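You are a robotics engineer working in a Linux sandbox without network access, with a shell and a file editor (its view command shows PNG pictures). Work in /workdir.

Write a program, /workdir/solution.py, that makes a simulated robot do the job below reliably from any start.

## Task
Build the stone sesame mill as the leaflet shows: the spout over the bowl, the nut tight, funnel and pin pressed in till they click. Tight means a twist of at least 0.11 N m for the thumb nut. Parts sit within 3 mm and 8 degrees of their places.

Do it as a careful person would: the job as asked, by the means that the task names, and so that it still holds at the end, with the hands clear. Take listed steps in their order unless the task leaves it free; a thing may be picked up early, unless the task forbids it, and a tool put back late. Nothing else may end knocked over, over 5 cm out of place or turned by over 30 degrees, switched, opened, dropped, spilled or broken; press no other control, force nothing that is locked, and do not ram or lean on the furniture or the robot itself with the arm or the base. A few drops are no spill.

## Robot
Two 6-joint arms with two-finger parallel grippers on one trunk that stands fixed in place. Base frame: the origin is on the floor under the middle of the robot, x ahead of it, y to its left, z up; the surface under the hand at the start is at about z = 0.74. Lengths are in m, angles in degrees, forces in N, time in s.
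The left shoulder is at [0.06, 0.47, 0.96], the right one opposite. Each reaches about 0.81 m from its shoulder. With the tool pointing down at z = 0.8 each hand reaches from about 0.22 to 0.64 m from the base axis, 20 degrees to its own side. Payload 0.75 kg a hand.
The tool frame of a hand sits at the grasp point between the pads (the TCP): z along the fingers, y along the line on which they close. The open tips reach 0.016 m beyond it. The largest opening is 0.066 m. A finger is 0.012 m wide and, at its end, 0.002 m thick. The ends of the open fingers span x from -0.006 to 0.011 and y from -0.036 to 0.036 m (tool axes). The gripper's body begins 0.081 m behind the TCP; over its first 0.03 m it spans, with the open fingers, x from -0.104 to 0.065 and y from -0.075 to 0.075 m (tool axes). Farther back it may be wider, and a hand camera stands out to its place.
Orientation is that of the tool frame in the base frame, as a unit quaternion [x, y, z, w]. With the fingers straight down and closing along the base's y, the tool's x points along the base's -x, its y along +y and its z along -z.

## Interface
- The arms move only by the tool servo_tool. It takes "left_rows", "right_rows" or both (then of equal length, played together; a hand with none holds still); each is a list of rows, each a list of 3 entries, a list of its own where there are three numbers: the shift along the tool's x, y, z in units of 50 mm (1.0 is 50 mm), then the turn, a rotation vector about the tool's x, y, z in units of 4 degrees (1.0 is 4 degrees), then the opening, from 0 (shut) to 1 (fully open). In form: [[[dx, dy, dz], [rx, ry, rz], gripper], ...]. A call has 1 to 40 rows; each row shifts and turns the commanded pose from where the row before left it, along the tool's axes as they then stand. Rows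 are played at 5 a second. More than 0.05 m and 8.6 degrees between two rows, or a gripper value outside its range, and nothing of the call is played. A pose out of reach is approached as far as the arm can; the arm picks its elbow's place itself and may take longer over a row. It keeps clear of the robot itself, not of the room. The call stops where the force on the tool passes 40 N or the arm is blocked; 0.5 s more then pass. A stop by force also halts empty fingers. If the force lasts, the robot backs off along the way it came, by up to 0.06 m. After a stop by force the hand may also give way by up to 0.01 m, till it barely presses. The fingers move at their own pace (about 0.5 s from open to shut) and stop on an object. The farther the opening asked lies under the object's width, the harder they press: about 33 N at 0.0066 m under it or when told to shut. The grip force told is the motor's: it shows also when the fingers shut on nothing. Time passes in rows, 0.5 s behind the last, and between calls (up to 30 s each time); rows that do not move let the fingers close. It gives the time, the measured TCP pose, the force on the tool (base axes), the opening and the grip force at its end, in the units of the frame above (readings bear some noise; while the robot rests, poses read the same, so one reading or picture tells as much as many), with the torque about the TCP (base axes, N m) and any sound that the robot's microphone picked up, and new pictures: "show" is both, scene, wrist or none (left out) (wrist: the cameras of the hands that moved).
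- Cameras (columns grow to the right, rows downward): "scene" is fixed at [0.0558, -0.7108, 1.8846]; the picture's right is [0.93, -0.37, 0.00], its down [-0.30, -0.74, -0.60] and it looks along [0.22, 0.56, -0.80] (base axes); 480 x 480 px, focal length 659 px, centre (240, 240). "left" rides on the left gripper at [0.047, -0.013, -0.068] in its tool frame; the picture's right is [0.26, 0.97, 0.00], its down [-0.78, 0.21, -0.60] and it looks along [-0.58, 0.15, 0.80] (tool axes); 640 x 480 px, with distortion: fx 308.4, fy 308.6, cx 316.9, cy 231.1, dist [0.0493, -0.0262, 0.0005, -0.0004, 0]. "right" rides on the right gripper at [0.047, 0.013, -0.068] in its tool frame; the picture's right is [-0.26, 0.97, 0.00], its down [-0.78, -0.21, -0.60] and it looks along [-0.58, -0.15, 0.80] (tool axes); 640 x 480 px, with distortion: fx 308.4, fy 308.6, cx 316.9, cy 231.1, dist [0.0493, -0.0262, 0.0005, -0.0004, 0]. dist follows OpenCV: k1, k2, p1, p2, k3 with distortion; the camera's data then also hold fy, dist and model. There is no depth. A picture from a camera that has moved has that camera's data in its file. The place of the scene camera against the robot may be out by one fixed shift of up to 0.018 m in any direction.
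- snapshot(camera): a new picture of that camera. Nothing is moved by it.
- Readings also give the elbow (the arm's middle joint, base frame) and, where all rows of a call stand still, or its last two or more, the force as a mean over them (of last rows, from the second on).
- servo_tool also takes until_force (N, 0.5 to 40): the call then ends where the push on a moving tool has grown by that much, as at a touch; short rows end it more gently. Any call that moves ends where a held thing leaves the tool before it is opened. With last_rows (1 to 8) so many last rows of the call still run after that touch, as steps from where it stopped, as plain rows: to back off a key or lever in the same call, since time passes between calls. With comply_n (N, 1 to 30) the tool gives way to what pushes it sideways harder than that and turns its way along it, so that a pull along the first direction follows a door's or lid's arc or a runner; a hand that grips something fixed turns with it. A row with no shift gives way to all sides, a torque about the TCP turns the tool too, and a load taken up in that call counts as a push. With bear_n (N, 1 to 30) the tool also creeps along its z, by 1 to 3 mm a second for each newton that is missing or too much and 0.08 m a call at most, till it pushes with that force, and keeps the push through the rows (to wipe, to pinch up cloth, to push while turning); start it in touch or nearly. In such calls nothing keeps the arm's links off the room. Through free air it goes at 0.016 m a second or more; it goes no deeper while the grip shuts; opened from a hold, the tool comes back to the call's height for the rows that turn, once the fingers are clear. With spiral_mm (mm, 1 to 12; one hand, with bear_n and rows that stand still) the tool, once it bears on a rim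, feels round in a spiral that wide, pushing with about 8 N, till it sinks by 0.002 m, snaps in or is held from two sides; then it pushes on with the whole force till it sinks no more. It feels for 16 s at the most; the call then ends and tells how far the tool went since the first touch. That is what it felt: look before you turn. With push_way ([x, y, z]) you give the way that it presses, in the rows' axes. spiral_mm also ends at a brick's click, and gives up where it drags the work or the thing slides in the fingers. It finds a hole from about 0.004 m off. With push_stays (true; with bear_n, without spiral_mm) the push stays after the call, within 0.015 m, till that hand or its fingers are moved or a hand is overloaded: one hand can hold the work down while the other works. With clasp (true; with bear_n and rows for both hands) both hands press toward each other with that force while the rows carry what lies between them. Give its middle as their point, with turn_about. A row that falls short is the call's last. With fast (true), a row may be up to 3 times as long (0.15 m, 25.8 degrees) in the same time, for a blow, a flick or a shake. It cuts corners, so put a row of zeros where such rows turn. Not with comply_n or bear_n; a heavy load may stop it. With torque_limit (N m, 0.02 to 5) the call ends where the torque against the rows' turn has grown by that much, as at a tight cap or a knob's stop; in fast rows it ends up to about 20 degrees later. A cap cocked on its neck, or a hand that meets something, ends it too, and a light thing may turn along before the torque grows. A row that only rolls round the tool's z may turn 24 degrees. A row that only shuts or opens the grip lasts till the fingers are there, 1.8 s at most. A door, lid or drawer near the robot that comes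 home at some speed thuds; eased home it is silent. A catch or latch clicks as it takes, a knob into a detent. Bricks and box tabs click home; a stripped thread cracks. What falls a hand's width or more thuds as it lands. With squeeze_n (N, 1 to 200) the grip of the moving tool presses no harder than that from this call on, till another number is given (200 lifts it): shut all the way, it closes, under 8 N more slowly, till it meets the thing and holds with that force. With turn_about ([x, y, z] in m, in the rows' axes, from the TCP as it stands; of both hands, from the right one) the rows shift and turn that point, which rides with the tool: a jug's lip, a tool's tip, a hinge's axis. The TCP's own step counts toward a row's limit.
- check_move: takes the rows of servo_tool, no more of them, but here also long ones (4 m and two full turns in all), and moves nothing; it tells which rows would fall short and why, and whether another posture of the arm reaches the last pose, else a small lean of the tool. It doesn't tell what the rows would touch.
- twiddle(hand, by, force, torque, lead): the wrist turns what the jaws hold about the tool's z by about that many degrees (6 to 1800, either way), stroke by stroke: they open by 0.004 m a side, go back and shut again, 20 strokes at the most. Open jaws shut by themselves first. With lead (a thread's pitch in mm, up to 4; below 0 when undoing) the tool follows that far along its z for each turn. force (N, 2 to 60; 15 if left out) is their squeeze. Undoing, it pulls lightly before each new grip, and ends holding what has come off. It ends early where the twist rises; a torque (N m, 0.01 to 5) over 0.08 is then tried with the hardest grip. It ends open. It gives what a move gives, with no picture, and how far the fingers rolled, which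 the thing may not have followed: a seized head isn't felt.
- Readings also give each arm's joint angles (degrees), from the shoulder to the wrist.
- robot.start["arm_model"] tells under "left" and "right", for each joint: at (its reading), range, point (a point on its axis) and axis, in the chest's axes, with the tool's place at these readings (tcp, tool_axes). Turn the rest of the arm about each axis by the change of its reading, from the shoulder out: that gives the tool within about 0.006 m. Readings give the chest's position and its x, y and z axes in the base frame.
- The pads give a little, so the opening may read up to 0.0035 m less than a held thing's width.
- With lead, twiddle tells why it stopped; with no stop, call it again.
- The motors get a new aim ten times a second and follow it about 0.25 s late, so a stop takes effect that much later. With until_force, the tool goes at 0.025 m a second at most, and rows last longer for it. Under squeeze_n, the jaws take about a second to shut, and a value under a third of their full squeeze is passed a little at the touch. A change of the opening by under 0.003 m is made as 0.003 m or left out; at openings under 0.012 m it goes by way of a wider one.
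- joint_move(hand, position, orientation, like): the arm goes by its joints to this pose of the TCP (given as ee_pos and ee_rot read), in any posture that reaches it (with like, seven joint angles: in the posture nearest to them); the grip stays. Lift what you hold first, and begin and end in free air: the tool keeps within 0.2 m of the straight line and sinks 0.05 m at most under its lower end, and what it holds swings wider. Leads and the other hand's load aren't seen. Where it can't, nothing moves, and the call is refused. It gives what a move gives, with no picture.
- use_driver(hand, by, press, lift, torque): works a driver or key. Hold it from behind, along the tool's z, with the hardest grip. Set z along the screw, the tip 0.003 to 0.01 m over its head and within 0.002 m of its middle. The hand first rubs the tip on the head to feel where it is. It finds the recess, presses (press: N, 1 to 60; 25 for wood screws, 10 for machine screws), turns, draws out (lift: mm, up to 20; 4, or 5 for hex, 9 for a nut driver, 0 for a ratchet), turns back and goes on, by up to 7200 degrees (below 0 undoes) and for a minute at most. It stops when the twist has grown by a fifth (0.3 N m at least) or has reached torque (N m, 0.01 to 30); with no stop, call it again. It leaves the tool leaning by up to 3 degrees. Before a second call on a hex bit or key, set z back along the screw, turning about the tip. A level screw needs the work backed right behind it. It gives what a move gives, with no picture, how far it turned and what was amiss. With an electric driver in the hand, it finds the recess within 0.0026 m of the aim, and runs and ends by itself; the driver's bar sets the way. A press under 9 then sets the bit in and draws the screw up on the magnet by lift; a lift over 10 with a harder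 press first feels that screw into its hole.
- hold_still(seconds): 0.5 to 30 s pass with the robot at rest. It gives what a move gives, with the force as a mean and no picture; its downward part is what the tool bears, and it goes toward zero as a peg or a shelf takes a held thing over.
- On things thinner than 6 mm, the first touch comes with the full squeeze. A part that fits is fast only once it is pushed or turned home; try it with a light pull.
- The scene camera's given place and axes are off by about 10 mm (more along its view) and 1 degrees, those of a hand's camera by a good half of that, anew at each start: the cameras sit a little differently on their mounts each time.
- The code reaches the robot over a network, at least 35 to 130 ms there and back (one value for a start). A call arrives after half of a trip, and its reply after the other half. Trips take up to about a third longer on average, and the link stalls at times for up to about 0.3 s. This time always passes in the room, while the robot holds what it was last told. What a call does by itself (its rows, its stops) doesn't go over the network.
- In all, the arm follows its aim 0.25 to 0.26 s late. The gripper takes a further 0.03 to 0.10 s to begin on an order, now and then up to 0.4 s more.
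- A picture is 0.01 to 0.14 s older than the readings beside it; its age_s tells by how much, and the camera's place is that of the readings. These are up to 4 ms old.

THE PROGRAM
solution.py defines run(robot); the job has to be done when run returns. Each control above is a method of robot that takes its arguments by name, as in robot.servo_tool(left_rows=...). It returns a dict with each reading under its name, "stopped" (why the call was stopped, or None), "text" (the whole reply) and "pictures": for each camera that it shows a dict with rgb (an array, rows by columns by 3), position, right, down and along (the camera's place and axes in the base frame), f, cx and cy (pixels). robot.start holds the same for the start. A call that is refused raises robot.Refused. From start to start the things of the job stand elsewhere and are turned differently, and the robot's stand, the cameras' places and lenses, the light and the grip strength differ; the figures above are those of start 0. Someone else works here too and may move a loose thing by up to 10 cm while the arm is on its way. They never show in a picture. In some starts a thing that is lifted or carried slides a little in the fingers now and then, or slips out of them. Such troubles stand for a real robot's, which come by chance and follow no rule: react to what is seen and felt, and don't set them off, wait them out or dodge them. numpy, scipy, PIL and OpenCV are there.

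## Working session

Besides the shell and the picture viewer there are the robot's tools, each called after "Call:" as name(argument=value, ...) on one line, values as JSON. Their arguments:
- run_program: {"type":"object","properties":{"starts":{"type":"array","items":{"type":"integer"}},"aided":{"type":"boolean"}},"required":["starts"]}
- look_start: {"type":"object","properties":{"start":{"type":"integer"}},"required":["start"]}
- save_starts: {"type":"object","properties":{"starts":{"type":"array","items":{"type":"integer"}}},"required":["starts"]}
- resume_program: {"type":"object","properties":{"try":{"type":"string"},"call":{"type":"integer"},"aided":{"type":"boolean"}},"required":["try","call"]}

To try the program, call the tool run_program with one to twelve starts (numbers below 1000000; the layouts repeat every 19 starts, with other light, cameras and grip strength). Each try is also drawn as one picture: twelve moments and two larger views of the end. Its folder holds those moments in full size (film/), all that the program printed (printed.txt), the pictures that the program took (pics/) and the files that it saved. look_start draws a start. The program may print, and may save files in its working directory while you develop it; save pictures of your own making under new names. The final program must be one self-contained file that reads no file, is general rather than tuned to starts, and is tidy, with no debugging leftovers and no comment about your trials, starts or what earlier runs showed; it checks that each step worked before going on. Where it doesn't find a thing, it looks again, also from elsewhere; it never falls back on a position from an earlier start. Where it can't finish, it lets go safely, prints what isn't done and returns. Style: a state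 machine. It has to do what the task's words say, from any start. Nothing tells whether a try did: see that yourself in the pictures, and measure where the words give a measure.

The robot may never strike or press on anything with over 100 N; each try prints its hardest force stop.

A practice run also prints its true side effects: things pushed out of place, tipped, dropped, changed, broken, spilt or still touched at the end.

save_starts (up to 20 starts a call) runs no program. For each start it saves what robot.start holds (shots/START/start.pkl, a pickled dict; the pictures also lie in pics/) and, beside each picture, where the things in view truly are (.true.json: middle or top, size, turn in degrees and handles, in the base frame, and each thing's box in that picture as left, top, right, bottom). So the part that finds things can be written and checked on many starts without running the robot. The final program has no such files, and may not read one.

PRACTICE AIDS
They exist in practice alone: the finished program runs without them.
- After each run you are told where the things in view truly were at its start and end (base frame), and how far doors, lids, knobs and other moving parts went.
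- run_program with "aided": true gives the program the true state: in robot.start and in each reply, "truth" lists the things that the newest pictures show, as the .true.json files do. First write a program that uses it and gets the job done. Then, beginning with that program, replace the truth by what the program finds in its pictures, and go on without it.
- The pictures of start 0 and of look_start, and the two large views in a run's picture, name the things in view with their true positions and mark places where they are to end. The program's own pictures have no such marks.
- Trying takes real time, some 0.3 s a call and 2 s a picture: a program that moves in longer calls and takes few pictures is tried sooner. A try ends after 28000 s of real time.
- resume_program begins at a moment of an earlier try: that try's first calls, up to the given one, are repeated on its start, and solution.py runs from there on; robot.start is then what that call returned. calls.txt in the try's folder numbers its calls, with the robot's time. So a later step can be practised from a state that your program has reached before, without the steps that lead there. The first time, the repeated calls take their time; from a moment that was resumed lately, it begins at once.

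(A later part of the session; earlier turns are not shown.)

View /workdir/w/t0.png

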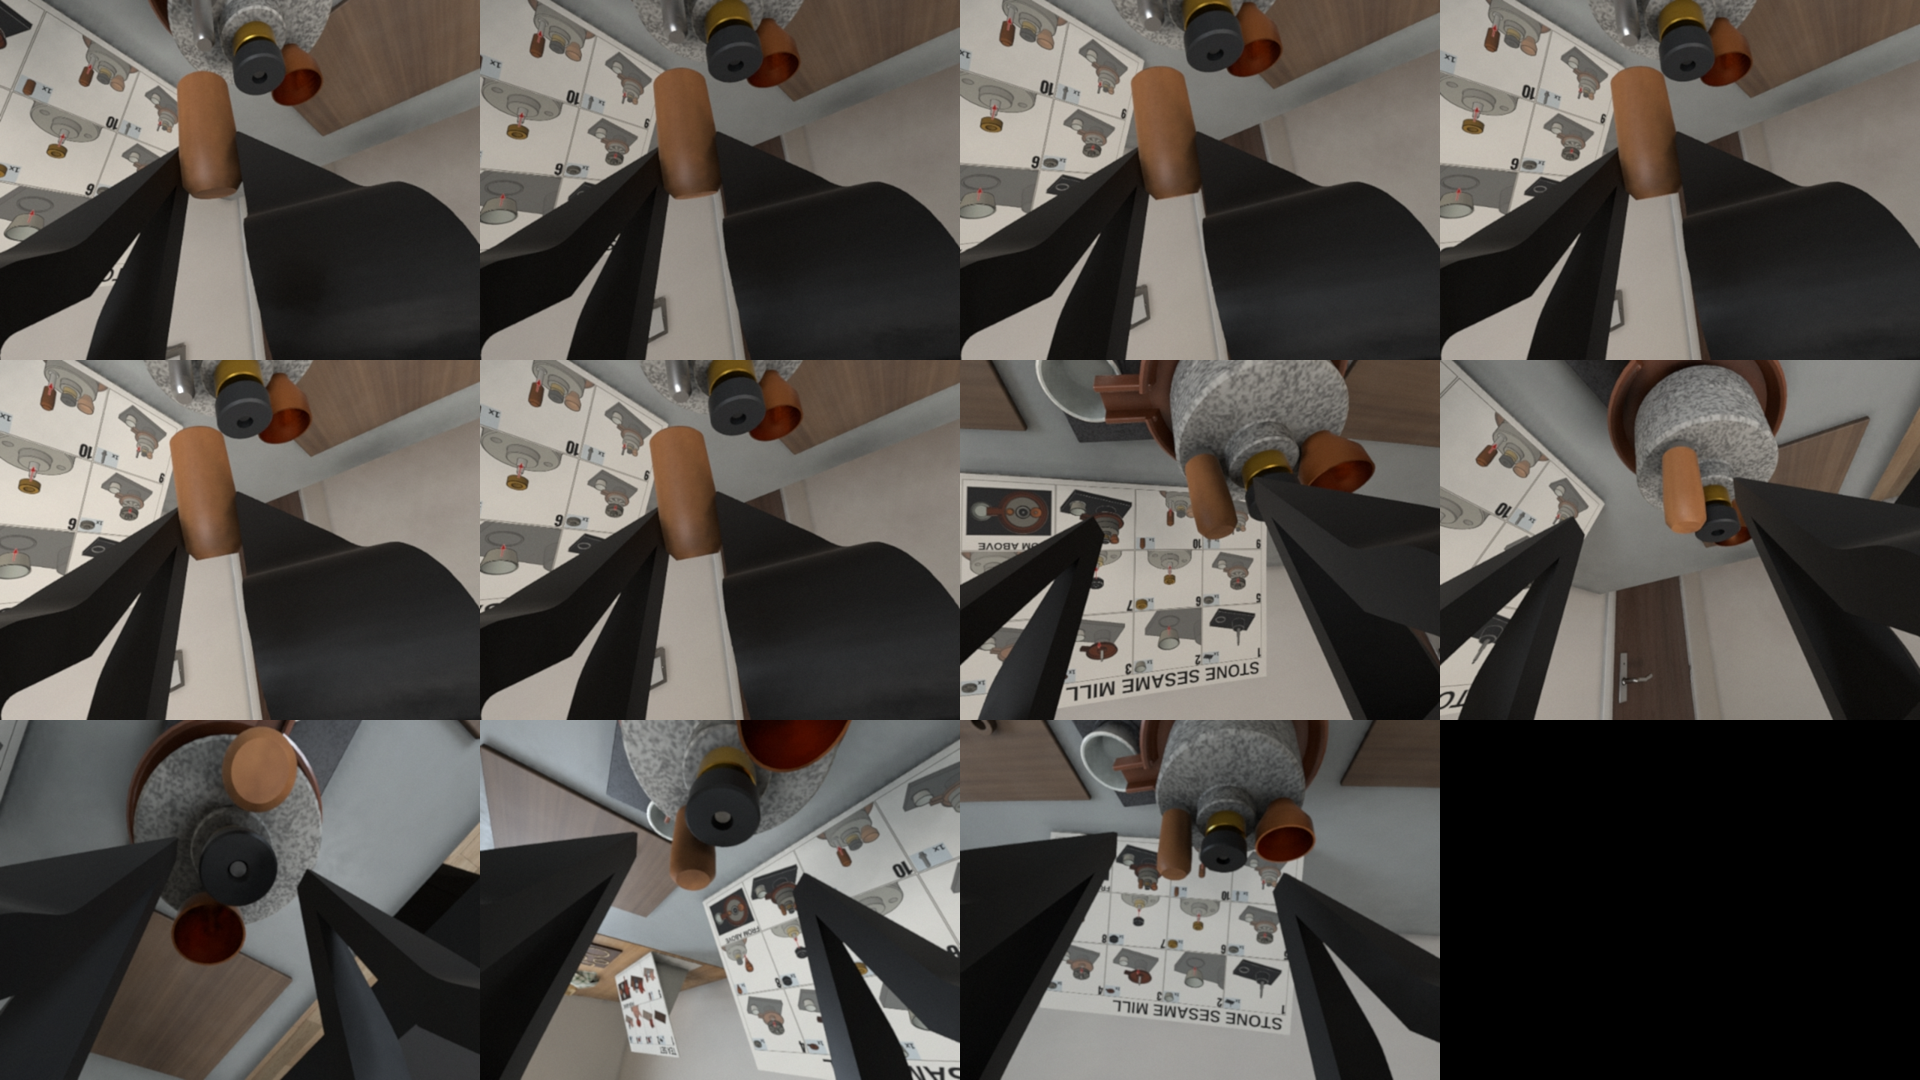

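```bash
cd /workdir; for d in runs/035_start* runs/036_start* runs/042_start*; do echo "$d $(grep -c 'stroke h' $d/log.txt) :: $(grep 'stroke h' $d/log.txt | tail -5 | sed -E 's/ *stroke h ([-0-9.]+) \[(.*, )?([-0-9.]+)\] squeeze ([0-9]+).*/h\1 \3@\4/' | tr '\n' '|')"; done
```

```text
runs/035_start72 29 :: h0.04 -0.01@15|h-0.31 0.31@18|h-0.52 0.13@21|h-0.73 0.15@24|h-0.93 0.12@28|
runs/035_start76 21 :: h1.26 -0.05@11|h0.85 0.0@11|h0.40 0.22@13|h0.21 0.16@15|h0.18 0.33@18|
runs/035_start82 22 :: h1.48 -0.01@11|h1.07 0.18@11|h0.93 0.1@13|h0.77 0.13@15|h0.60 0.2@18|
runs/035_start83 21 :: h0.75 -0.01@11|h0.41 -0.03@13|h0.01 0.13@15|h-0.15 0.18@18|h-0.29 0.22@21|
runs/035_start84 25 :: h1.23 -0.06@11|h0.88 0.04@11|h0.54 0.13@13|h0.35 0.21@15|h0.15 0.23@18|
runs/035_start85 22 :: h1.69 -0.01@11|h1.24 0.14@11|h1.11 0.17@13|h1.01 0.28@15|h0.78 0.31@18|
runs/035_start86 23 :: h0.57 0.13@11|h0.45 0.2@13|h0.39 0.16@15|h0.27 0.16@18|h0.05 0.19@21|
runs/035_start87 21 :: h1.91 0.01@11|h1.43 0.01@11|h1.00 0.14@11|h0.87 0.26@13|h0.76 0.31@15|
runs/035_start88 20 :: h1.05 -0.02@11|h0.68 -0.04@11|h0.23 0.0@13|h-0.21 0.21@15|h-0.31 0.22@18|
runs/035_start89 21 :: h1.88 -0.01@11|h1.48 -0.03@11|h1.05 0.11@11|h0.91 0.21@13|h0.81 0.29@15|
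runs/035_start90 22 :: h0.39 -0.04@13|h-0.11 0.11@15|h-0.24 0.22@18|h-0.41 0.16@21|h-0.45 0.21@24|
runs/035_start91 31 :: h-0.29 0.18@21|h-0.49 0.09@24|h-0.70 0.12@28|h-0.91 0.11@33|h-1.12 0.14@39|
runs/036_start100 22 :: h0.42 0.02@15|h-0.10 -0.01@18|h-0.30 0.14@21|h-0.48 0.2@24|h-0.55 0.12@28|
runs/036_start101 0 :: 
runs/036_start102 24 :: h0.42 0.18@15|h0.36 0.14@18|h0.28 0.14@21|h0.23 0.24@24|h0.12 0.3@28|
runs/036_start103 24 :: h0.51 0.15@15|h0.33 0.14@18|h0.31 0.13@21|h0.22 0.14@24|h0.16 0.19@28|
runs/036_start92 21 :: h1.17 0.03@11|h0.75 0.01@11|h0.28 0.14@13|h0.13 0.25@15|h0.05 0.23@18|
runs/036_start93 20 :: h1.98 -0.06@11|h1.52 0.03@11|h1.13 0.02@11|h0.68 0.18@11|h0.53 0.23@13|
runs/036_start94 25 :: h0.92 -0.03@11|h0.51 -0.01@13|h0.14 0.11@15|h0.10 0.23@18|h0.06 0.3@21|
runs/036_start95 22 :: h0.07 -0.01@15|h-0.29 0.09@18|h-0.42 0.13@21|h-0.52 0.15@24|h-0.58 0.26@28|
runs/036_start96 23 :: h1.02 0.13@11|h0.75 0.1@13|h0.65 0.29@15|h0.52 0.12@18|h0.50 0.18@21|
runs/036_start97 21 :: h1.45 0.06@11|h1.09 -0.03@11|h0.67 0.15@11|h0.48 0.2@13|h0.40 0.18@15|
runs/036_start98 0 :: 
runs/036_start99 0 :: 
runs/042_start104 25 :: h0.51 0.14@15|h0.39 0.14@18|h0.38 0.15@21|h0.35 0.14@24|h0.35 0.22@28|
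runs/042_start105 21 :: h1.58 -0.02@11|h1.16 0.01@11|h0.74 0.08@11|h0.21 0.3@13|h0.22 0.39@15|
runs/042_start106 21 :: h1.35 -0.02@11|h0.96 0.01@11|h0.60 0.13@13|h0.41 0.27@15|h0.32 0.2@18|
runs/042_start107 21 :: h1.36 -0.02@11|h0.91 0.03@11|h0.53 0.2@13|h0.45 0.15@15|h0.35 0.26@18|
runs/042_start108 20 :: h1.84 -0.06@11|h1.43 -0.01@11|h1.03 -0.02@11|h0.70 0.18@11|h0.47 0.2@13|
runs/042_start109 21 :: h1.09 -0.01@11|h0.72 0.01@11|h0.37 0.09@13|h0.23 0.31@15|h-0.09 0.27@18|
runs/042_start110 21 :: h1.27 0.01@11|h0.78 -0.04@11|h0.33 0.15@13|h0.23 0.27@15|h0.05 0.26@18|
runs/042_start111 24 :: h0.13 0.14@15|h0.06 0.12@18|h-0.03 0.17@21|h-0.07 0.21@24|h-0.15 0.23@28|
runs/042_start112 21 :: h1.76 -0.04@11|h1.28 0.02@11|h0.80 0.09@11|h0.64 0.31@13|h0.49 0.25@15|
runs/042_start113 25 :: h1.19 0.02@11|h0.78 0.04@11|h0.51 0.09@13|h0.41 0.22@15|h0.28 0.25@18|
runs/042_start114 24 :: h0.51 0.16@13|h0.43 0.13@15|h0.44 0.17@18|h0.34 0.2@21|h0.35 0.21@24|
runs/042_start115 29 :: h1.04 -0.02@11|h0.91 0.01@11|h0.64 0.12@13|h0.53 0.18@15|h0.34 0.19@18|
```

```bash
cd /workdir; for d in runs/035_start84 runs/035_start91 runs/042_start104; do echo "== $d"; awk '/^ENTER handle pin/{p=1} /^CHOOSE handle pin/{if(p)exit} p' $d/log.txt | cut -c1-190 | grep -v ' down '; done
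```

```text
== runs/035_start84
ENTER handle pin n 687 t 1410
      probe 0 0 h 7.8 lag [-0.1 -0.3  2.3] dq [-0.02 -0.36  0.24 -0.08 -0.06 -0.03] F [-3.6, -7.4, 8.1] M [0.03, 0.3, 0.15] w 8.5 n 690
LOWER handle pin n 690 t 1419
      h 6.7 stuck 1 lag [-0.1 -0.1  4.6] dq [ 0.   -0.4   0.25 -0.5   0.3  -0.06] F [-5.8, -10.1, 8.6] M [-0.01, 0.27, 0.14] w 8.5 n 691
PUSH handle pin n 691 t 1421
      push 4 sunk 0.2 lag [ 0.2  0.1 -0.7] dq [-0.05 -0.07  0.05  0.16 -0.36 -0.13] F [4.6, 9.0, 0.1] M [-0.05, -0.46, -0.19] w 8.5 n 692
      push 8 sunk 0.9 lag [ 0.9  0.1 -1.2] dq [-0.17 -0.24  0.15  0.27 -0.88 -0.28] F [-0.6, -1.7, 14.0] M [-0.09, -0.41, -0.13] w 8.5 n 693
   call 694 servo_tool ['heard: snap']
      push 11 sunk 2.1 lag [ 0.6 -0.1 -4.3] dq [-0.16  0.06  0.2   0.2  -0.89  0.06] F [-1.3, -7.1, 16.3] M [0.0, -0.2, 0.35] w 8.5 n 694
      pushed h 0.1 lag [ 0.6 -0.1 -4.3] dq [-0.16  0.06  0.2   0.2  -0.89  0.06] F [-1.3, -7.1, 16.3] M [0.0, -0.2, 0.35] w 8.5 n 694
RELEASE handle pin n 694 t 1428
      eased lag [-0.1 -0.1  1.3] dq [ 0.01 -0.19  0.02  0.15 -0.03 -0.22] F [-1.8, -4.1, 5.9] M [0.06, 0.21, 0.13] w 8.5 n 695
VERIFY handle pin n 697 t 1432
   refit runner stone sup 0.42 n 216 moved [-0.1 -0.   0.3] [-0.1 -0.   0. ]
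   refit handle pin sup 0.48 n 143 moved [ 0.1 -0.   0.5] [-0.1  0.3 -0. ]
   refit handle pin sup 0.48 n 145 moved [-1.1 -4.3  0.5] [-0.2  0.4 -0. ]
   refit handle pin sup 0.48 n 143 moved [0.7 4.3 0.7] [-0.2  0.4 -0. ]
   TRUTH base [0.509, -0.05, 0.826] 167.0 0 | runner stone [  1.   0. 125.] yaw 2 tilt 0 | handle pin [ 37.   1. 148.] yaw 23 tilt 0
   turned by 1.1
== runs/035_start91
ENTER handle pin n 728 t 1540
      probe 0 0 h 7.0 lag [-0.4 -0.1  1.4] dq [ 0.09 -0.15  0.05  0.19  0.13  0.  ] F [-7.2, -7.9, 8.3] M [-0.11, 0.29, 0.01] w 8.8 n 731
LOWER handle pin n 731 t 1546
      h 6.8 stuck 1 lag [-0.4  0.1  4.7] dq [ 0.14 -0.41  0.04  0.31  0.35 -0.31] F [-5.5, -7.6, 7.4] M [-0.06, 0.16, 0.02] w 8.8 n 732
PUSH handle pin n 732 t 1547
      push 4 sunk 0.1 lag [ 0.1 -0.1 -1.8] dq [-0.08  0.01  0.07 -0.11 -0.43  0.39] F [6.0, 8.7, -3.3] M [0.15, -0.27, -0.21] w 8.8 n 733
      push 8 sunk 1.9 lag [ 1.4  0.3 -2.1] dq [-0.19  0.12 -0.22 -0.09 -0.7   0.24] F [-3.8, -6.3, 15.1] M [-0.01, -0.22, 0.06] w 8.8 n 734
   call 735 servo_tool ['heard: snap']
      push 11 sunk 4.0 lag [ 1.8 -0.2 -4.5] dq [-0.23  0.32 -0.29  0.07 -0.89  0.02] F [-2.4, -4.4, 16.1] M [-0.03, -0.03, 0.14] w 8.8 n 735
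      pushed h -1.9 lag [ 1.8 -0.2 -4.5] dq [-0.23  0.32 -0.29  0.07 -0.89  0.02] F [-2.4, -4.4, 16.1] M [-0.03, -0.03, 0.14] w 8.8 n 735
RELEASE handle pin n 735 t 1552
      eased lag [0.9 0.4 1.2] dq [-0.05  0.07 -0.25 -0.04  0.13  0.1 ] F [-3.2, -5.0, 5.6] M [-0.09, 0.28, 0.05] w 8.8 n 736
VERIFY handle pin n 738 t 1557
   refit runner stone sup 0.40 n 169 moved [ 0.1 -0.1 -0.5] [ 0.  -0.1  0. ]
   refit handle pin sup 0.53 n 131 moved [-0.   0.2  0.9] [-0.2  1.4 -0. ]
   refit handle pin sup 0.24 n 134 moved [ 1.  -0.6  0.5] [ 0.1  0.1 -0. ]
   refit handle pin sup 0.55 n 131 moved [-4.4 -0.3  0.9] [-0.3  1.5 -0. ]
   TRUTH base [0.496, -0.047, 0.826] -89.0 0 | runner stone [ -1.  -0. 125.] yaw 1 tilt 0 | handle pin [ 35.   1. 148.] yaw -76 tilt 2
   turned by 2.6
ALIGN handle pin n 744 t 1566
   refit runner stone sup 0.41 n 55 moved [-0.   0.1  0.5] [ 0.  0. -0.]
      aligned by 2.6 lag [0.2 0.3 0.7] dq [-0.1   0.09  0.07  0.87  0.22 -0.75] F [11.9, 6.2, -3.0] M [-0.05, 0.02, 0.38] w 39.6 n 750
VERIFY handle pin n 752 t 1582
   refit runner stone sup 0.37 n 175 moved [ 0.2  0.1 -0.2] [ 0.1 -0.  -0. ]
   refit handle pin sup 0.56 n 132 moved [-0.7  0.2  1. ] [-0.4  1.4 -0. ]
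   refit handle pin sup 0.18 n 134 moved [ 0.8 -0.3  0.5] [ 0.3 -0.4  0. ]
   refit handle pin sup 0.56 n 132 moved [-5.  -0.1  1. ] [-0.4  1.4 -0. ]
   TRUTH base [0.496, -0.047, 0.826] -89.0 0 | runner stone [ -1.  -0. 125.] yaw -2 tilt 0 | handle pin [ 35.  -1. 148.] yaw -79 tilt 2
   turned by 0.1
== runs/042_start104
ENTER handle pin n 794 t 2078
      probe 0 0 h 8.2 tilt 0.1 truth [0.454, 0.017, 0.896] lag [0.7 1.7 2.6] dq [ 0.16 -0.1  -0.29  0.26 -0.21  0.09] F [-9.3, -8.5, 7.9] M [-0.11, 0.08, -0.05] w 8.6 n 800
LOWER handle pin n 800 t 2096
      h 8.2 stuck 1 lag [0.5 1.9 6. ] dq [ 0.17 -0.49 -0.22  0.19 -0.25  0.09] F [-7.5, -6.5, 7.6] M [-0.34, 0.09, -0.03] w 8.6 n 801
PUSH handle pin n 801 t 2098
      push 4 sunk 0.1 lag [ 0.2  1.6 -1.1] dq [ 0.17  0.12 -0.31 -0.11 -0.54 -0.46] F [8.4, 7.3, -2.5] M [0.29, -0.09, 0.27] w 8.6 n 802
      push 8 sunk 1.2 lag [ 0.6  1.8 -2.1] dq [ 0.3   0.13 -0.22  0.36 -0.92 -0.17] F [1.0, 1.9, 10.2] M [0.44, 0.0, 0.05] w 8.6 n 803
   call 804 servo_tool ['heard: snap']
      push 11 sunk 3.3 lag [ 0.6  1.6 -4.2] dq [ 0.2   0.33 -0.39 -0.19 -0.99 -0.11] F [-4.8, -3.5, 13.8] M [0.21, 0.02, -0.16] w 8.6 n 804
      pushed h 0.4 lag [ 0.6  1.6 -4.2] dq [ 0.2   0.33 -0.39 -0.19 -0.99 -0.11] F [-4.8, -3.5, 13.8] M [0.21, 0.02, -0.16] w 8.6 n 804
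RELEASE handle pin n 804 t 2105
      eased lag [0.9 2.  1.2] dq [ 0.17  0.05 -0.43  0.13 -0.36 -0.01] F [-10.8, -9.6, 5.2] M [-0.02, 0.02, 0.08] w 8.6 n 805
VERIFY handle pin n 807 t 2110
   refit runner stone sup 0.42 n 181 moved [ 0.4  0.1 -0. ] [ 0. -0. -0.]
   refit handle pin sup 0.56 n 141 moved [-0.4 -0.   1.3] [-2.7  0.3 -0. ]
   refit handle pin sup 0.20 n 143 moved [ 0.  -0.   1.1] [-0.5 -0.4  0. ]
   refit handle pin sup 0.54 n 140 moved [-4.7 -0.9  1.3] [-2.7  0.3  0. ]
   TRUTH base [0.453, 0.017, 0.826] -83.0 0 | runner stone [ -0.   0. 125.] yaw 1 tilt 0 | handle pin [ 34.   1. 148.] yaw 13 tilt 3
   turned by 1.4
```

```bash
cd /workdir; for d in runs/035_start91 runs/035_start72 runs/042_start104 runs/036_start100 runs/042_start111; do echo "== $d"; grep -E '^   stroke ' $d/log.txt; grep 'stroke h' $d/log.txt | sed -n '1,2p;$!{h;d}' | cut -c1-200;  grep 'stroke h' $d/log.txt | tail -10 | cut -c7-230; done
```

```text
== runs/035_start91
   stroke right 12
      stroke h 6.96 [0.0, 0.0, 0.0, 0.0, 0.0] squeeze 0 grip 0.0 yaw -120.0 lag [-1.9 -0.6 -5. ] dq [ 0.06  0.13  0.52  0.21 -0.12  1.24] F [-9.3, -16.1, -1.2] M [0.21, -0.08, 0.14] w 41.6 n 380
      stroke h 7.35 [-0.02, 0.02, -0.03, 0.04, -0.01] squeeze 8 grip 6.4 yaw 136.0 lag [ 2.5 -2.7 -1.8] dq [-0.4  -0.26  0.82 -0.   -0.81  1.08] F [-7.6, -14.0, 0.9] M [0.28, 0.02, 0.13] w 28.8 n 389
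stroke h 1.31 [0.03, 0.03, -0.01, 0.03, 0.01] squeeze 11 grip 9.2 yaw -138.0 lag [ 5.2 -2.8 -0.4] dq [-0.49  0.26 -0.28 -0.28 -0.16  1.52] F [-8.6, -16.0, 1.0] M [0.2, -0.02, 0.16] w 28.8 n 569
stroke h 0.96 [-0.03, -0.01, 0.01, 0.02, 0.03] squeeze 11 grip 10.5 yaw 151.0 lag [ 4.3 -2.6 -1.3] dq [-0.44  0.2  -0.04 -0.23 -0.29  1.6 ] F [-7.7, -15.1, 0.0] M [0.21, -0.12, 0.18] w 29.2 n 578
stroke h 0.62 [0.02, 0.02, -0.1, 0.0, 0.02] squeeze 13 grip 12.9 yaw 47.0 lag [ 3.  -2.9 -0.7] dq [-0.42 -0.2   0.53 -0.02 -0.56  1.28] F [-7.6, -15.5, 0.8] M [0.24, -0.04, 0.17] w 28.4 n 587
stroke h 0.27 [-0.05, -0.03, 0.03, -0.08, 0.01] squeeze 15 grip 12.7 yaw -61.0 lag [ 4.1 -2.8 -1. ] dq [-0.44 -0.15  0.65 -0.47 -0.86  1.58] F [-6.1, -14.2, -1.0] M [0.25, 0.0, 0.16] w 29.2 n 596
stroke h -0.08 [0.0, 0.09] squeeze 18 grip 15.1 yaw -101.0 lag [ 1.6 -0.4  0.3] dq [-0.37  0.28 -0.56  1.08  0.67 -1.12] F [10.1, 6.0, 1.9] M [-0.09, 0.32, 0.18] w 28.4 n 602
stroke h -0.29 [0.18] squeeze 21 grip 19.8 yaw -116.0 lag [0.9 1.5 0.3] dq [-0.01  0.5  -0.95 -0.02  0.6  -0.15] F [14.7, 11.2, 1.0] M [0.02, 0.34, 0.34] w 28.4 n 607
stroke h -0.49 [0.09] squeeze 24 grip 22.4 yaw -120.0 lag [0.9 2.6 0.4] dq [ 0.02  0.6  -1.08  0.26  0.54 -0.76] F [16.4, 11.8, 0.3] M [-0.03, 0.21, 0.25] w 28.8 n 612
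stroke h -0.70 [0.12] squeeze 28 grip 22.9 yaw -120.0 lag [ 1.1  2.3 -0.7] dq [ 0.01  0.53 -0.67  0.43  0.06 -0.76] F [17.1, 13.1, -0.6] M [-0.07, 0.17, 0.28] w 28.8 n 617
stroke h -0.91 [0.11] squeeze 33 grip 22.8 yaw -120.0 lag [0.7 1.  0. ] dq [-0.11  0.4  -0.63  0.45  0.46 -1.2 ] F [15.7, 10.5, 1.7] M [-0.06, 0.23, 0.27] w 28.8 n 622
stroke h -1.12 [0.14] squeeze 39 grip 22.8 yaw -120.0 lag [ 0.9  1.9 -1.2] dq [-0.01  0.54 -0.64  0.41  0.16 -0.8 ] F [17.0, 11.7, -0.6] M [-0.11, 0.16, 0.3] w 28.8 n 627
== runs/035_start72
   stroke right 12
      stroke h 6.73 [0.0, 0.0, 0.0, 0.0, 0.0] squeeze 0 grip 0.0 yaw -61.0 lag [-3.1  1.2 -2.2] dq [-0.   -0.39  0.79  1.04 -0.69 -0.82] F [-9.8, -14.0, -0.4] M [0.21, -0.1, 0.11] w 41.0 n 543
      stroke h 7.34 [0.01, -0.02, -0.01, 0.05, -0.01] squeeze 8 grip 7.3 yaw -163.0 lag [-0.2 -2.2 -0.1] dq [-0.3  -0.48  0.65  0.79 -0.28 -0.3 ] F [-7.0, -12.7, -0.3] M [0.22, 0.02, 0.1] w 28.7 n 552
stroke h 1.77 [-0.08, -0.03, 0.01, 0.04, 0.06] squeeze 11 grip 8.9 yaw 77.0 lag [-0.3 -2.3  0.6] dq [-0.26 -0.64  0.88  0.57 -0.44 -0.35] F [-9.6, -15.1, 0.4] M [0.21, -0.04, 0.21] w 28.7 n 714
stroke h 1.43 [0.02, -0.02, -0.01, -0.02, -0.01] squeeze 11 grip 9.4 yaw -13.0 lag [-0.4 -2.2  0.4] dq [-0.32 -0.51  0.55  0.99 -0.18 -0.8 ] F [-10.7, -16.1, 1.6] M [0.35, -0.01, 0.14] w 28.6 n 723
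stroke h 1.08 [-0.01, 0.01, 0.0, 0.04, -0.02] squeeze 11 grip 9.0 yaw -104.0 lag [ 0.4 -2.1 -0.6] dq [-0.39 -0.22  0.14  1.16  0.02 -0.93] F [-10.7, -16.4, 1.9] M [0.24, 0.05, 0.13] w 28.7 n 732
stroke h 0.73 [-0.29, 0.01, 0.0, -0.02, 0.01] squeeze 11 grip 9.2 yaw 166.0 lag [ 0.2 -2.3 -0.1] dq [-0.36 -0.46  0.6   0.87 -0.34 -0.78] F [-8.7, -15.5, 1.5] M [0.24, 0.03, 0.16] w 28.7 n 741
stroke h 0.39 [-0.01, 0.01, -0.02, -0.04, 0.0] squeeze 13 grip 12.1 yaw 76.0 lag [ 0.4 -2.2  0.2] dq [-0.39 -0.36  0.3   1.05 -0.1  -0.91] F [-10.2, -16.6, 2.5] M [0.28, 0.09, 0.15] w 28.6 n 750
stroke h 0.04 [-0.09, 0.0, 0.0, -0.02, -0.01] squeeze 15 grip 13.6 yaw -14.0 lag [-0.1 -2.2 -1.7] dq [-0.33 -0.09  0.08  1.11  0.19 -0.46] F [-6.8, -9.7, 1.8] M [0.32, 0.15, 0.14] w 28.5 n 759
stroke h -0.31 [-0.04, 0.07, 0.31] squeeze 18 grip 15.3 yaw -61.0 lag [ 0.5 -1.7  0.6] dq [-0.24 -0.13 -0.01  0.65  0.36 -1.78] F [10.2, 8.9, 0.5] M [0.17, -0.05, 0.29] w 28.5 n 766
stroke h -0.52 [0.13] squeeze 21 grip 20.5 yaw -61.0 lag [0.1 0.5 0.1] dq [ 0.04  0.04 -0.09 -0.03 -0.04 -0.88] F [17.2, 13.2, -0.4] M [0.03, 0.24, 0.29] w 28.9 n 771
stroke h -0.73 [0.15] squeeze 24 grip 24.9 yaw -61.0 lag [ 0.2 -0.1 -0.2] dq [-0.05  0.06 -0.06  0.09  0.08 -0.84] F [14.7, 11.9, -0.2] M [0.04, 0.19, 0.31] w 28.7 n 776
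stroke h -0.93 [0.12] squeeze 28 grip 25.3 yaw -61.0 lag [0.2 0.2 0.1] dq [ 0.02 -0.03  0.07  0.04 -0.18 -0.79] F [16.5, 11.5, 0.8] M [0.01, 0.26, 0.28] w 28.7 n 781
== runs/042_start104
   stroke left 13
      stroke h 8.01 [0.0, 0.0, 0.0, 0.0, 0.0, 0.0] squeeze 0 grip 0.1 yaw 79.0 lag [ 0.4  2.7 -6. ] dq [ 0.01  0.21  0.52  0.73 -0.31 -0.65] F [-15.1, 10.2, -1.5] M [-0.04, -0.31, 0.16] w 40.9 n 342
      stroke h 7.95 [-0.01, -0.01, -0.01, -0.11, 0.01, 0.03] squeeze 8 grip 8.5 yaw -37.0 lag [-0.1  0.1 -1.5] dq [-0.25  0.18 -0.28  0.83  0.15 -1.13] F [-15.1, 10.2, 0.0] M [-0.02, -0.37, 0.22] w 28
stroke h 1.98 [0.01, 0.01, -0.01, 0.02, 0.01, 0.05] squeeze 11 grip 9.5 yaw 82.0 lag [-0.8 -0.9 -0.3] dq [-0.36 -0.37  0.55  0.66 -0.76 -0.89] F [-13.6, 9.0, 0.7] M [-0.04, -0.39, 0.22] w 28.7 n 492
stroke h 1.50 [0.02, 0.0, -0.01, 0.04, 0.07, 0.04] squeeze 11 grip 9.4 yaw -38.0 lag [-0.7 -0.8  0.6] dq [-0.39 -0.31  0.2   0.89 -0.41 -1.42] F [-13.2, 9.1, 0.6] M [-0.1, -0.41, 0.21] w 28.7 n 502
stroke h 1.13 [-0.02, 0.0, -0.04, 0.09] squeeze 11 grip 8.5 yaw -117.0 lag [-0.6 -0.  -0.7] dq [-0.32 -0.05  0.08  1.08 -0.16 -1.27] F [-10.3, 6.7, -1.6] M [-0.27, -0.28, 0.18] w 28.7 n 510
stroke h 1.06 [0.01, 0.02, 0.05, 0.03, 0.08, -0.02] squeeze 13 grip 11.4 yaw 120.0 lag [-0.   0.7 -1.1] dq [-0.26  0.06 -0.21  1.08  0.16 -1.56] F [-16.6, 12.1, 1.4] M [-0.08, -0.39, 0.15] w 29.0 n 520
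stroke h 0.59 [0.08, 0.16] squeeze 13 grip 11.7 yaw 83.0 lag [ 0.5 -0.4  0.8] dq [-0.02  0.09 -0.33  0.07  0.3  -1.5 ] F [10.3, -14.2, 0.8] M [0.36, 0.11, 0.19] w 29.0 n 526
stroke h 0.51 [0.14] squeeze 15 grip 14.9 yaw 79.0 lag [-0.1 -0.3  0.4] dq [ 0.03  0.05 -0.22 -0.29  0.22 -0.69] F [11.7, -16.0, 1.1] M [0.35, 0.06, 0.24] w 29.0 n 531
stroke h 0.39 [0.14] squeeze 18 grip 17.7 yaw 79.0 lag [ 0.3 -0.2 -0.4] dq [ 0.08  0.12 -0.18 -0.28  0.08 -0.32] F [10.0, -14.5, 0.3] M [0.4, 0.07, 0.24] w 29.0 n 536
stroke h 0.38 [0.15] squeeze 21 grip 21.2 yaw 79.0 lag [-0.  -0.4 -0.1] dq [-0.14  0.33 -0.6   0.21  0.78 -1.57] F [10.8, -14.5, -0.3] M [0.34, 0.09, 0.25] w 29.0 n 541
stroke h 0.35 [0.14] squeeze 24 grip 21.6 yaw 79.0 lag [ 0.  -0.1  0.8] dq [-0.02 -0.07 -0.01  0.07  0.01 -1.1 ] F [11.0, -16.0, 0.9] M [0.4, 0.03, 0.24] w 29.0 n 546
stroke h 0.35 [0.22] squeeze 28 grip 28.2 yaw 79.0 lag [ 0.1 -0.3 -0.7] dq [ 0.02  0.11 -0.08 -0.1  -0.02 -1.57] F [12.4, -15.9, -0.3] M [0.42, 0.1, 0.32] w 29.0 n 551
== runs/036_start100
   stroke left 13
      stroke h 6.99 [0.0, 0.0, 0.0, 0.0, 0.0, 0.0] squeeze 0 grip 0.1 yaw 37.0 lag [ 0.6  3.6 -4.5] dq [ 0.22  0.41 -0.15  0.57  0.51  0.92] F [-15.9, 8.4, -1.2] M [-0.02, -0.25, 0.14] w 40.9 n 318
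      stroke h 6.90 [0.02, 0.0, 0.02, -0.01, 0.01, 0.04] squeeze 8 grip 8.0 yaw -88.0 lag [-0.1  0.3 -1.2] dq [ 0.    0.33 -0.43  0.16  0.47  1.13] F [-14.5, 6.5, 1.1] M [-0.05, -0.28, 0.21] w 28.7 n 
stroke h 2.07 [0.0, 0.05, 0.05, 0.0, 0.0, 0.03] squeeze 11 grip 9.7 yaw 31.0 lag [-0.3 -0.5 -0.8] dq [-0.02  0.28 -0.35 -0.06  0.35  1.45] F [-14.5, 7.5, 0.2] M [-0.26, -0.16, 0.23] w 28.7 n 438
stroke h 1.80 [0.03, -0.01, 0.1] squeeze 11 grip 9.9 yaw -29.0 lag [ 0.5 -0.4  0.5] dq [ 0.12  0.26 -0.74 -0.56  0.96  1.66] F [3.9, -3.9, -1.0] M [0.0, -0.23, 0.06] w 28.7 n 445
stroke h 1.66 [-0.01, -0.07, -0.0, -0.01, 0.0, 0.05] squeeze 13 grip 11.2 yaw -150.0 lag [-0.3 -0.8  0.3] dq [-0.02  0.33 -0.63 -0.09  0.61  1.44] F [-13.9, 4.6, 0.2] M [-0.08, -0.22, 0.25] w 28.7 n 455
stroke h 1.22 [0.02, 0.01, -0.0, -0.04, -0.04, 0.02] squeeze 13 grip 11.1 yaw 90.0 lag [-0.3 -0.3 -0.6] dq [-0.02  0.2  -0.26 -0.    0.29  1.46] F [-13.8, 6.5, -0.6] M [-0.09, -0.11, 0.22] w 28.7 n 465
stroke h 0.81 [0.03, 0.06, -0.0, -0.05, -0.05, 0.03] squeeze 13 grip 12.7 yaw -30.0 lag [ 0.1  0.3 -0.1] dq [ 0.13  0.21 -0.29 -0.26  0.39  1.57] F [-13.1, 6.1, -1.0] M [-0.02, -0.27, 0.23] w 28.7 n 475
stroke h 0.42 [0.05, 0.03, 0.02, -0.02, 0.0, 0.02] squeeze 15 grip 15.8 yaw -150.0 lag [-0.1  0.5 -0.1] dq [ 0.16 -0.05  0.25 -0.45 -0.04  1.5 ] F [-11.5, 4.8, 0.3] M [-0.1, -0.17, 0.22] w 28.4 n 485
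stroke h -0.10 [0.03, 0.03, 0.04, -0.06, -0.01, -0.01] squeeze 18 grip 15.4 yaw 91.0 lag [0.1 1.  0.4] dq [ 0.13  0.07 -0.2  -0.03  0.41  0.98] F [-14.4, 7.3, 0.6] M [0.01, -0.14, 0.19] w 28.4 n 495
stroke h -0.30 [0.03, 0.14] squeeze 21 grip 18.7 yaw 51.0 lag [ 0.5 -0.2  0.4] dq [-0.14  0.27 -0.64  0.37  0.9  -0.65] F [6.1, -8.6, 2.2] M [0.34, 0.17, 0.2] w 28.4 n 501
stroke h -0.48 [0.2] squeeze 24 grip 19.6 yaw 42.0 lag [ 2.2  0.1 -0.9] dq [ 0.01  0.48 -0.54  0.51  0.29 -0.89] F [11.9, -15.3, -0.1] M [0.38, 0.09, 0.33] w 28.4 n 506
stroke h -0.55 [0.12] squeeze 28 grip 24.9 yaw 38.0 lag [3.1 0.1 0.4] dq [ 0.02  0.56 -0.9   0.61  0.59 -1.44] F [12.0, -13.8, -0.4] M [0.24, 0.08, 0.25] w 28.4 n 511
== runs/042_start111
   stroke left 13
      stroke h 7.34 [0.0, 0.0, 0.0, 0.0, 0.0, 0.0] squeeze 0 grip 0.1 yaw -128.0 lag [-0.8  1.6 -5.1] dq [-0.22  0.05  0.7   0.84 -0.49 -0.51] F [-12.3, 9.2, -1.3] M [-0.04, -0.31, 0.1] w 41.1 n 341
      stroke h 7.40 [0.01, 0.01, -0.0, 0.01, 0.02, 0.02] squeeze 8 grip 7.7 yaw 115.0 lag [-0.4 -0.6 -0.7] dq [-0.26  0.22 -0.38  0.56  0.29 -1.01] F [-12.7, 9.7, 0.4] M [-0.29, -0.27, 0.15] w 28.8 n 
stroke h 1.94 [0.02, -0.01, -0.04, 0.03, -0.03, 0.04] squeeze 11 grip 9.0 yaw -5.0 lag [-0.4 -0.1 -0.1] dq [-0.19 -0.21  0.29  0.43 -0.32 -0.85] F [-9.3, 6.8, 0.5] M [-0.28, -0.19, 0.14] w 28.8 n 481
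stroke h 1.54 [0.04, -0.02, -0.01, -0.1, 0.06, 0.01] squeeze 11 grip 8.9 yaw -125.0 lag [-0.4 -0.2  0.3] dq [-0.13 -0.12  0.11  0.23 -0.11 -0.28] F [-13.3, 9.1, 2.6] M [-0.06, -0.32, 0.11] w 28.8 n 491
stroke h 1.10 [-0.01, 0.03, 0.0, 0.02, -0.01, 0.02] squeeze 11 grip 8.4 yaw 115.0 lag [-0.5 -0.3 -0.8] dq [-0.23 -0.25  0.53  0.43 -0.62 -0.89] F [-13.0, 9.0, 0.9] M [-0.28, -0.26, 0.12] w 28.8 n 501
stroke h 0.69 [-0.01, 0.03, -0.01, 0.01, 0.02, 0.0] squeeze 11 grip 9.4 yaw -5.0 lag [-0.5 -0.3 -0.9] dq [-0.19 -0.09  0.26  0.35 -0.31 -0.62] F [-11.5, 7.8, 0.1] M [-0.07, -0.35, 0.1] w 28.5 n 511
stroke h 0.29 [0.01, 0.02, 0.0, 0.02, 0.04, 0.17] squeeze 13 grip 12.1 yaw -123.0 lag [-0.4 -0.3 -0.3] dq [-0.17 -0.01  0.    0.35 -0.03 -1.83] F [-13.3, 8.7, 1.7] M [-0.12, -0.38, 0.27] w 28.5 n 521
stroke h 0.13 [0.14] squeeze 15 grip 14.4 yaw -129.0 lag [ 1.1 -0.1 -0. ] dq [ 0.09  0.23 -0.4  -0.07  0.24 -1.14] F [10.6, -12.6, 2.2] M [0.31, 0.12, 0.23] w 29.1 n 526
stroke h 0.06 [0.12] squeeze 18 grip 17.5 yaw -129.0 lag [ 0.3 -0.1 -1.1] dq [-0.02  0.35 -0.44  0.06  0.47 -1.32] F [10.6, -11.6, -0.4] M [0.23, 0.05, 0.21] w 29.1 n 531
stroke h -0.03 [0.17] squeeze 21 grip 19.8 yaw -129.0 lag [-0.1  0.1 -0.4] dq [-0.09  0.1  -0.08  0.26  0.18 -1.36] F [10.3, -13.6, 1.3] M [0.32, 0.12, 0.26] w 29.1 n 536
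stroke h -0.07 [0.21] squeeze 24 grip 21.2 yaw -129.0 lag [ 0.3 -0.1 -0.2] dq [ 0.1   0.21 -0.39 -0.33  0.38 -0.97] F [9.7, -12.5, 2.1] M [0.36, 0.11, 0.3] w 29.1 n 541
stroke h -0.15 [0.23] squeeze 28 grip 28.2 yaw -129.0 lag [ 0.5 -0.1  0. ] dq [ 0.05  0.14 -0.27 -0.07  0.21 -1.58] F [11.1, -14.3, 1.5] M [0.37, 0.09, 0.32] w 28.8 n 546
```

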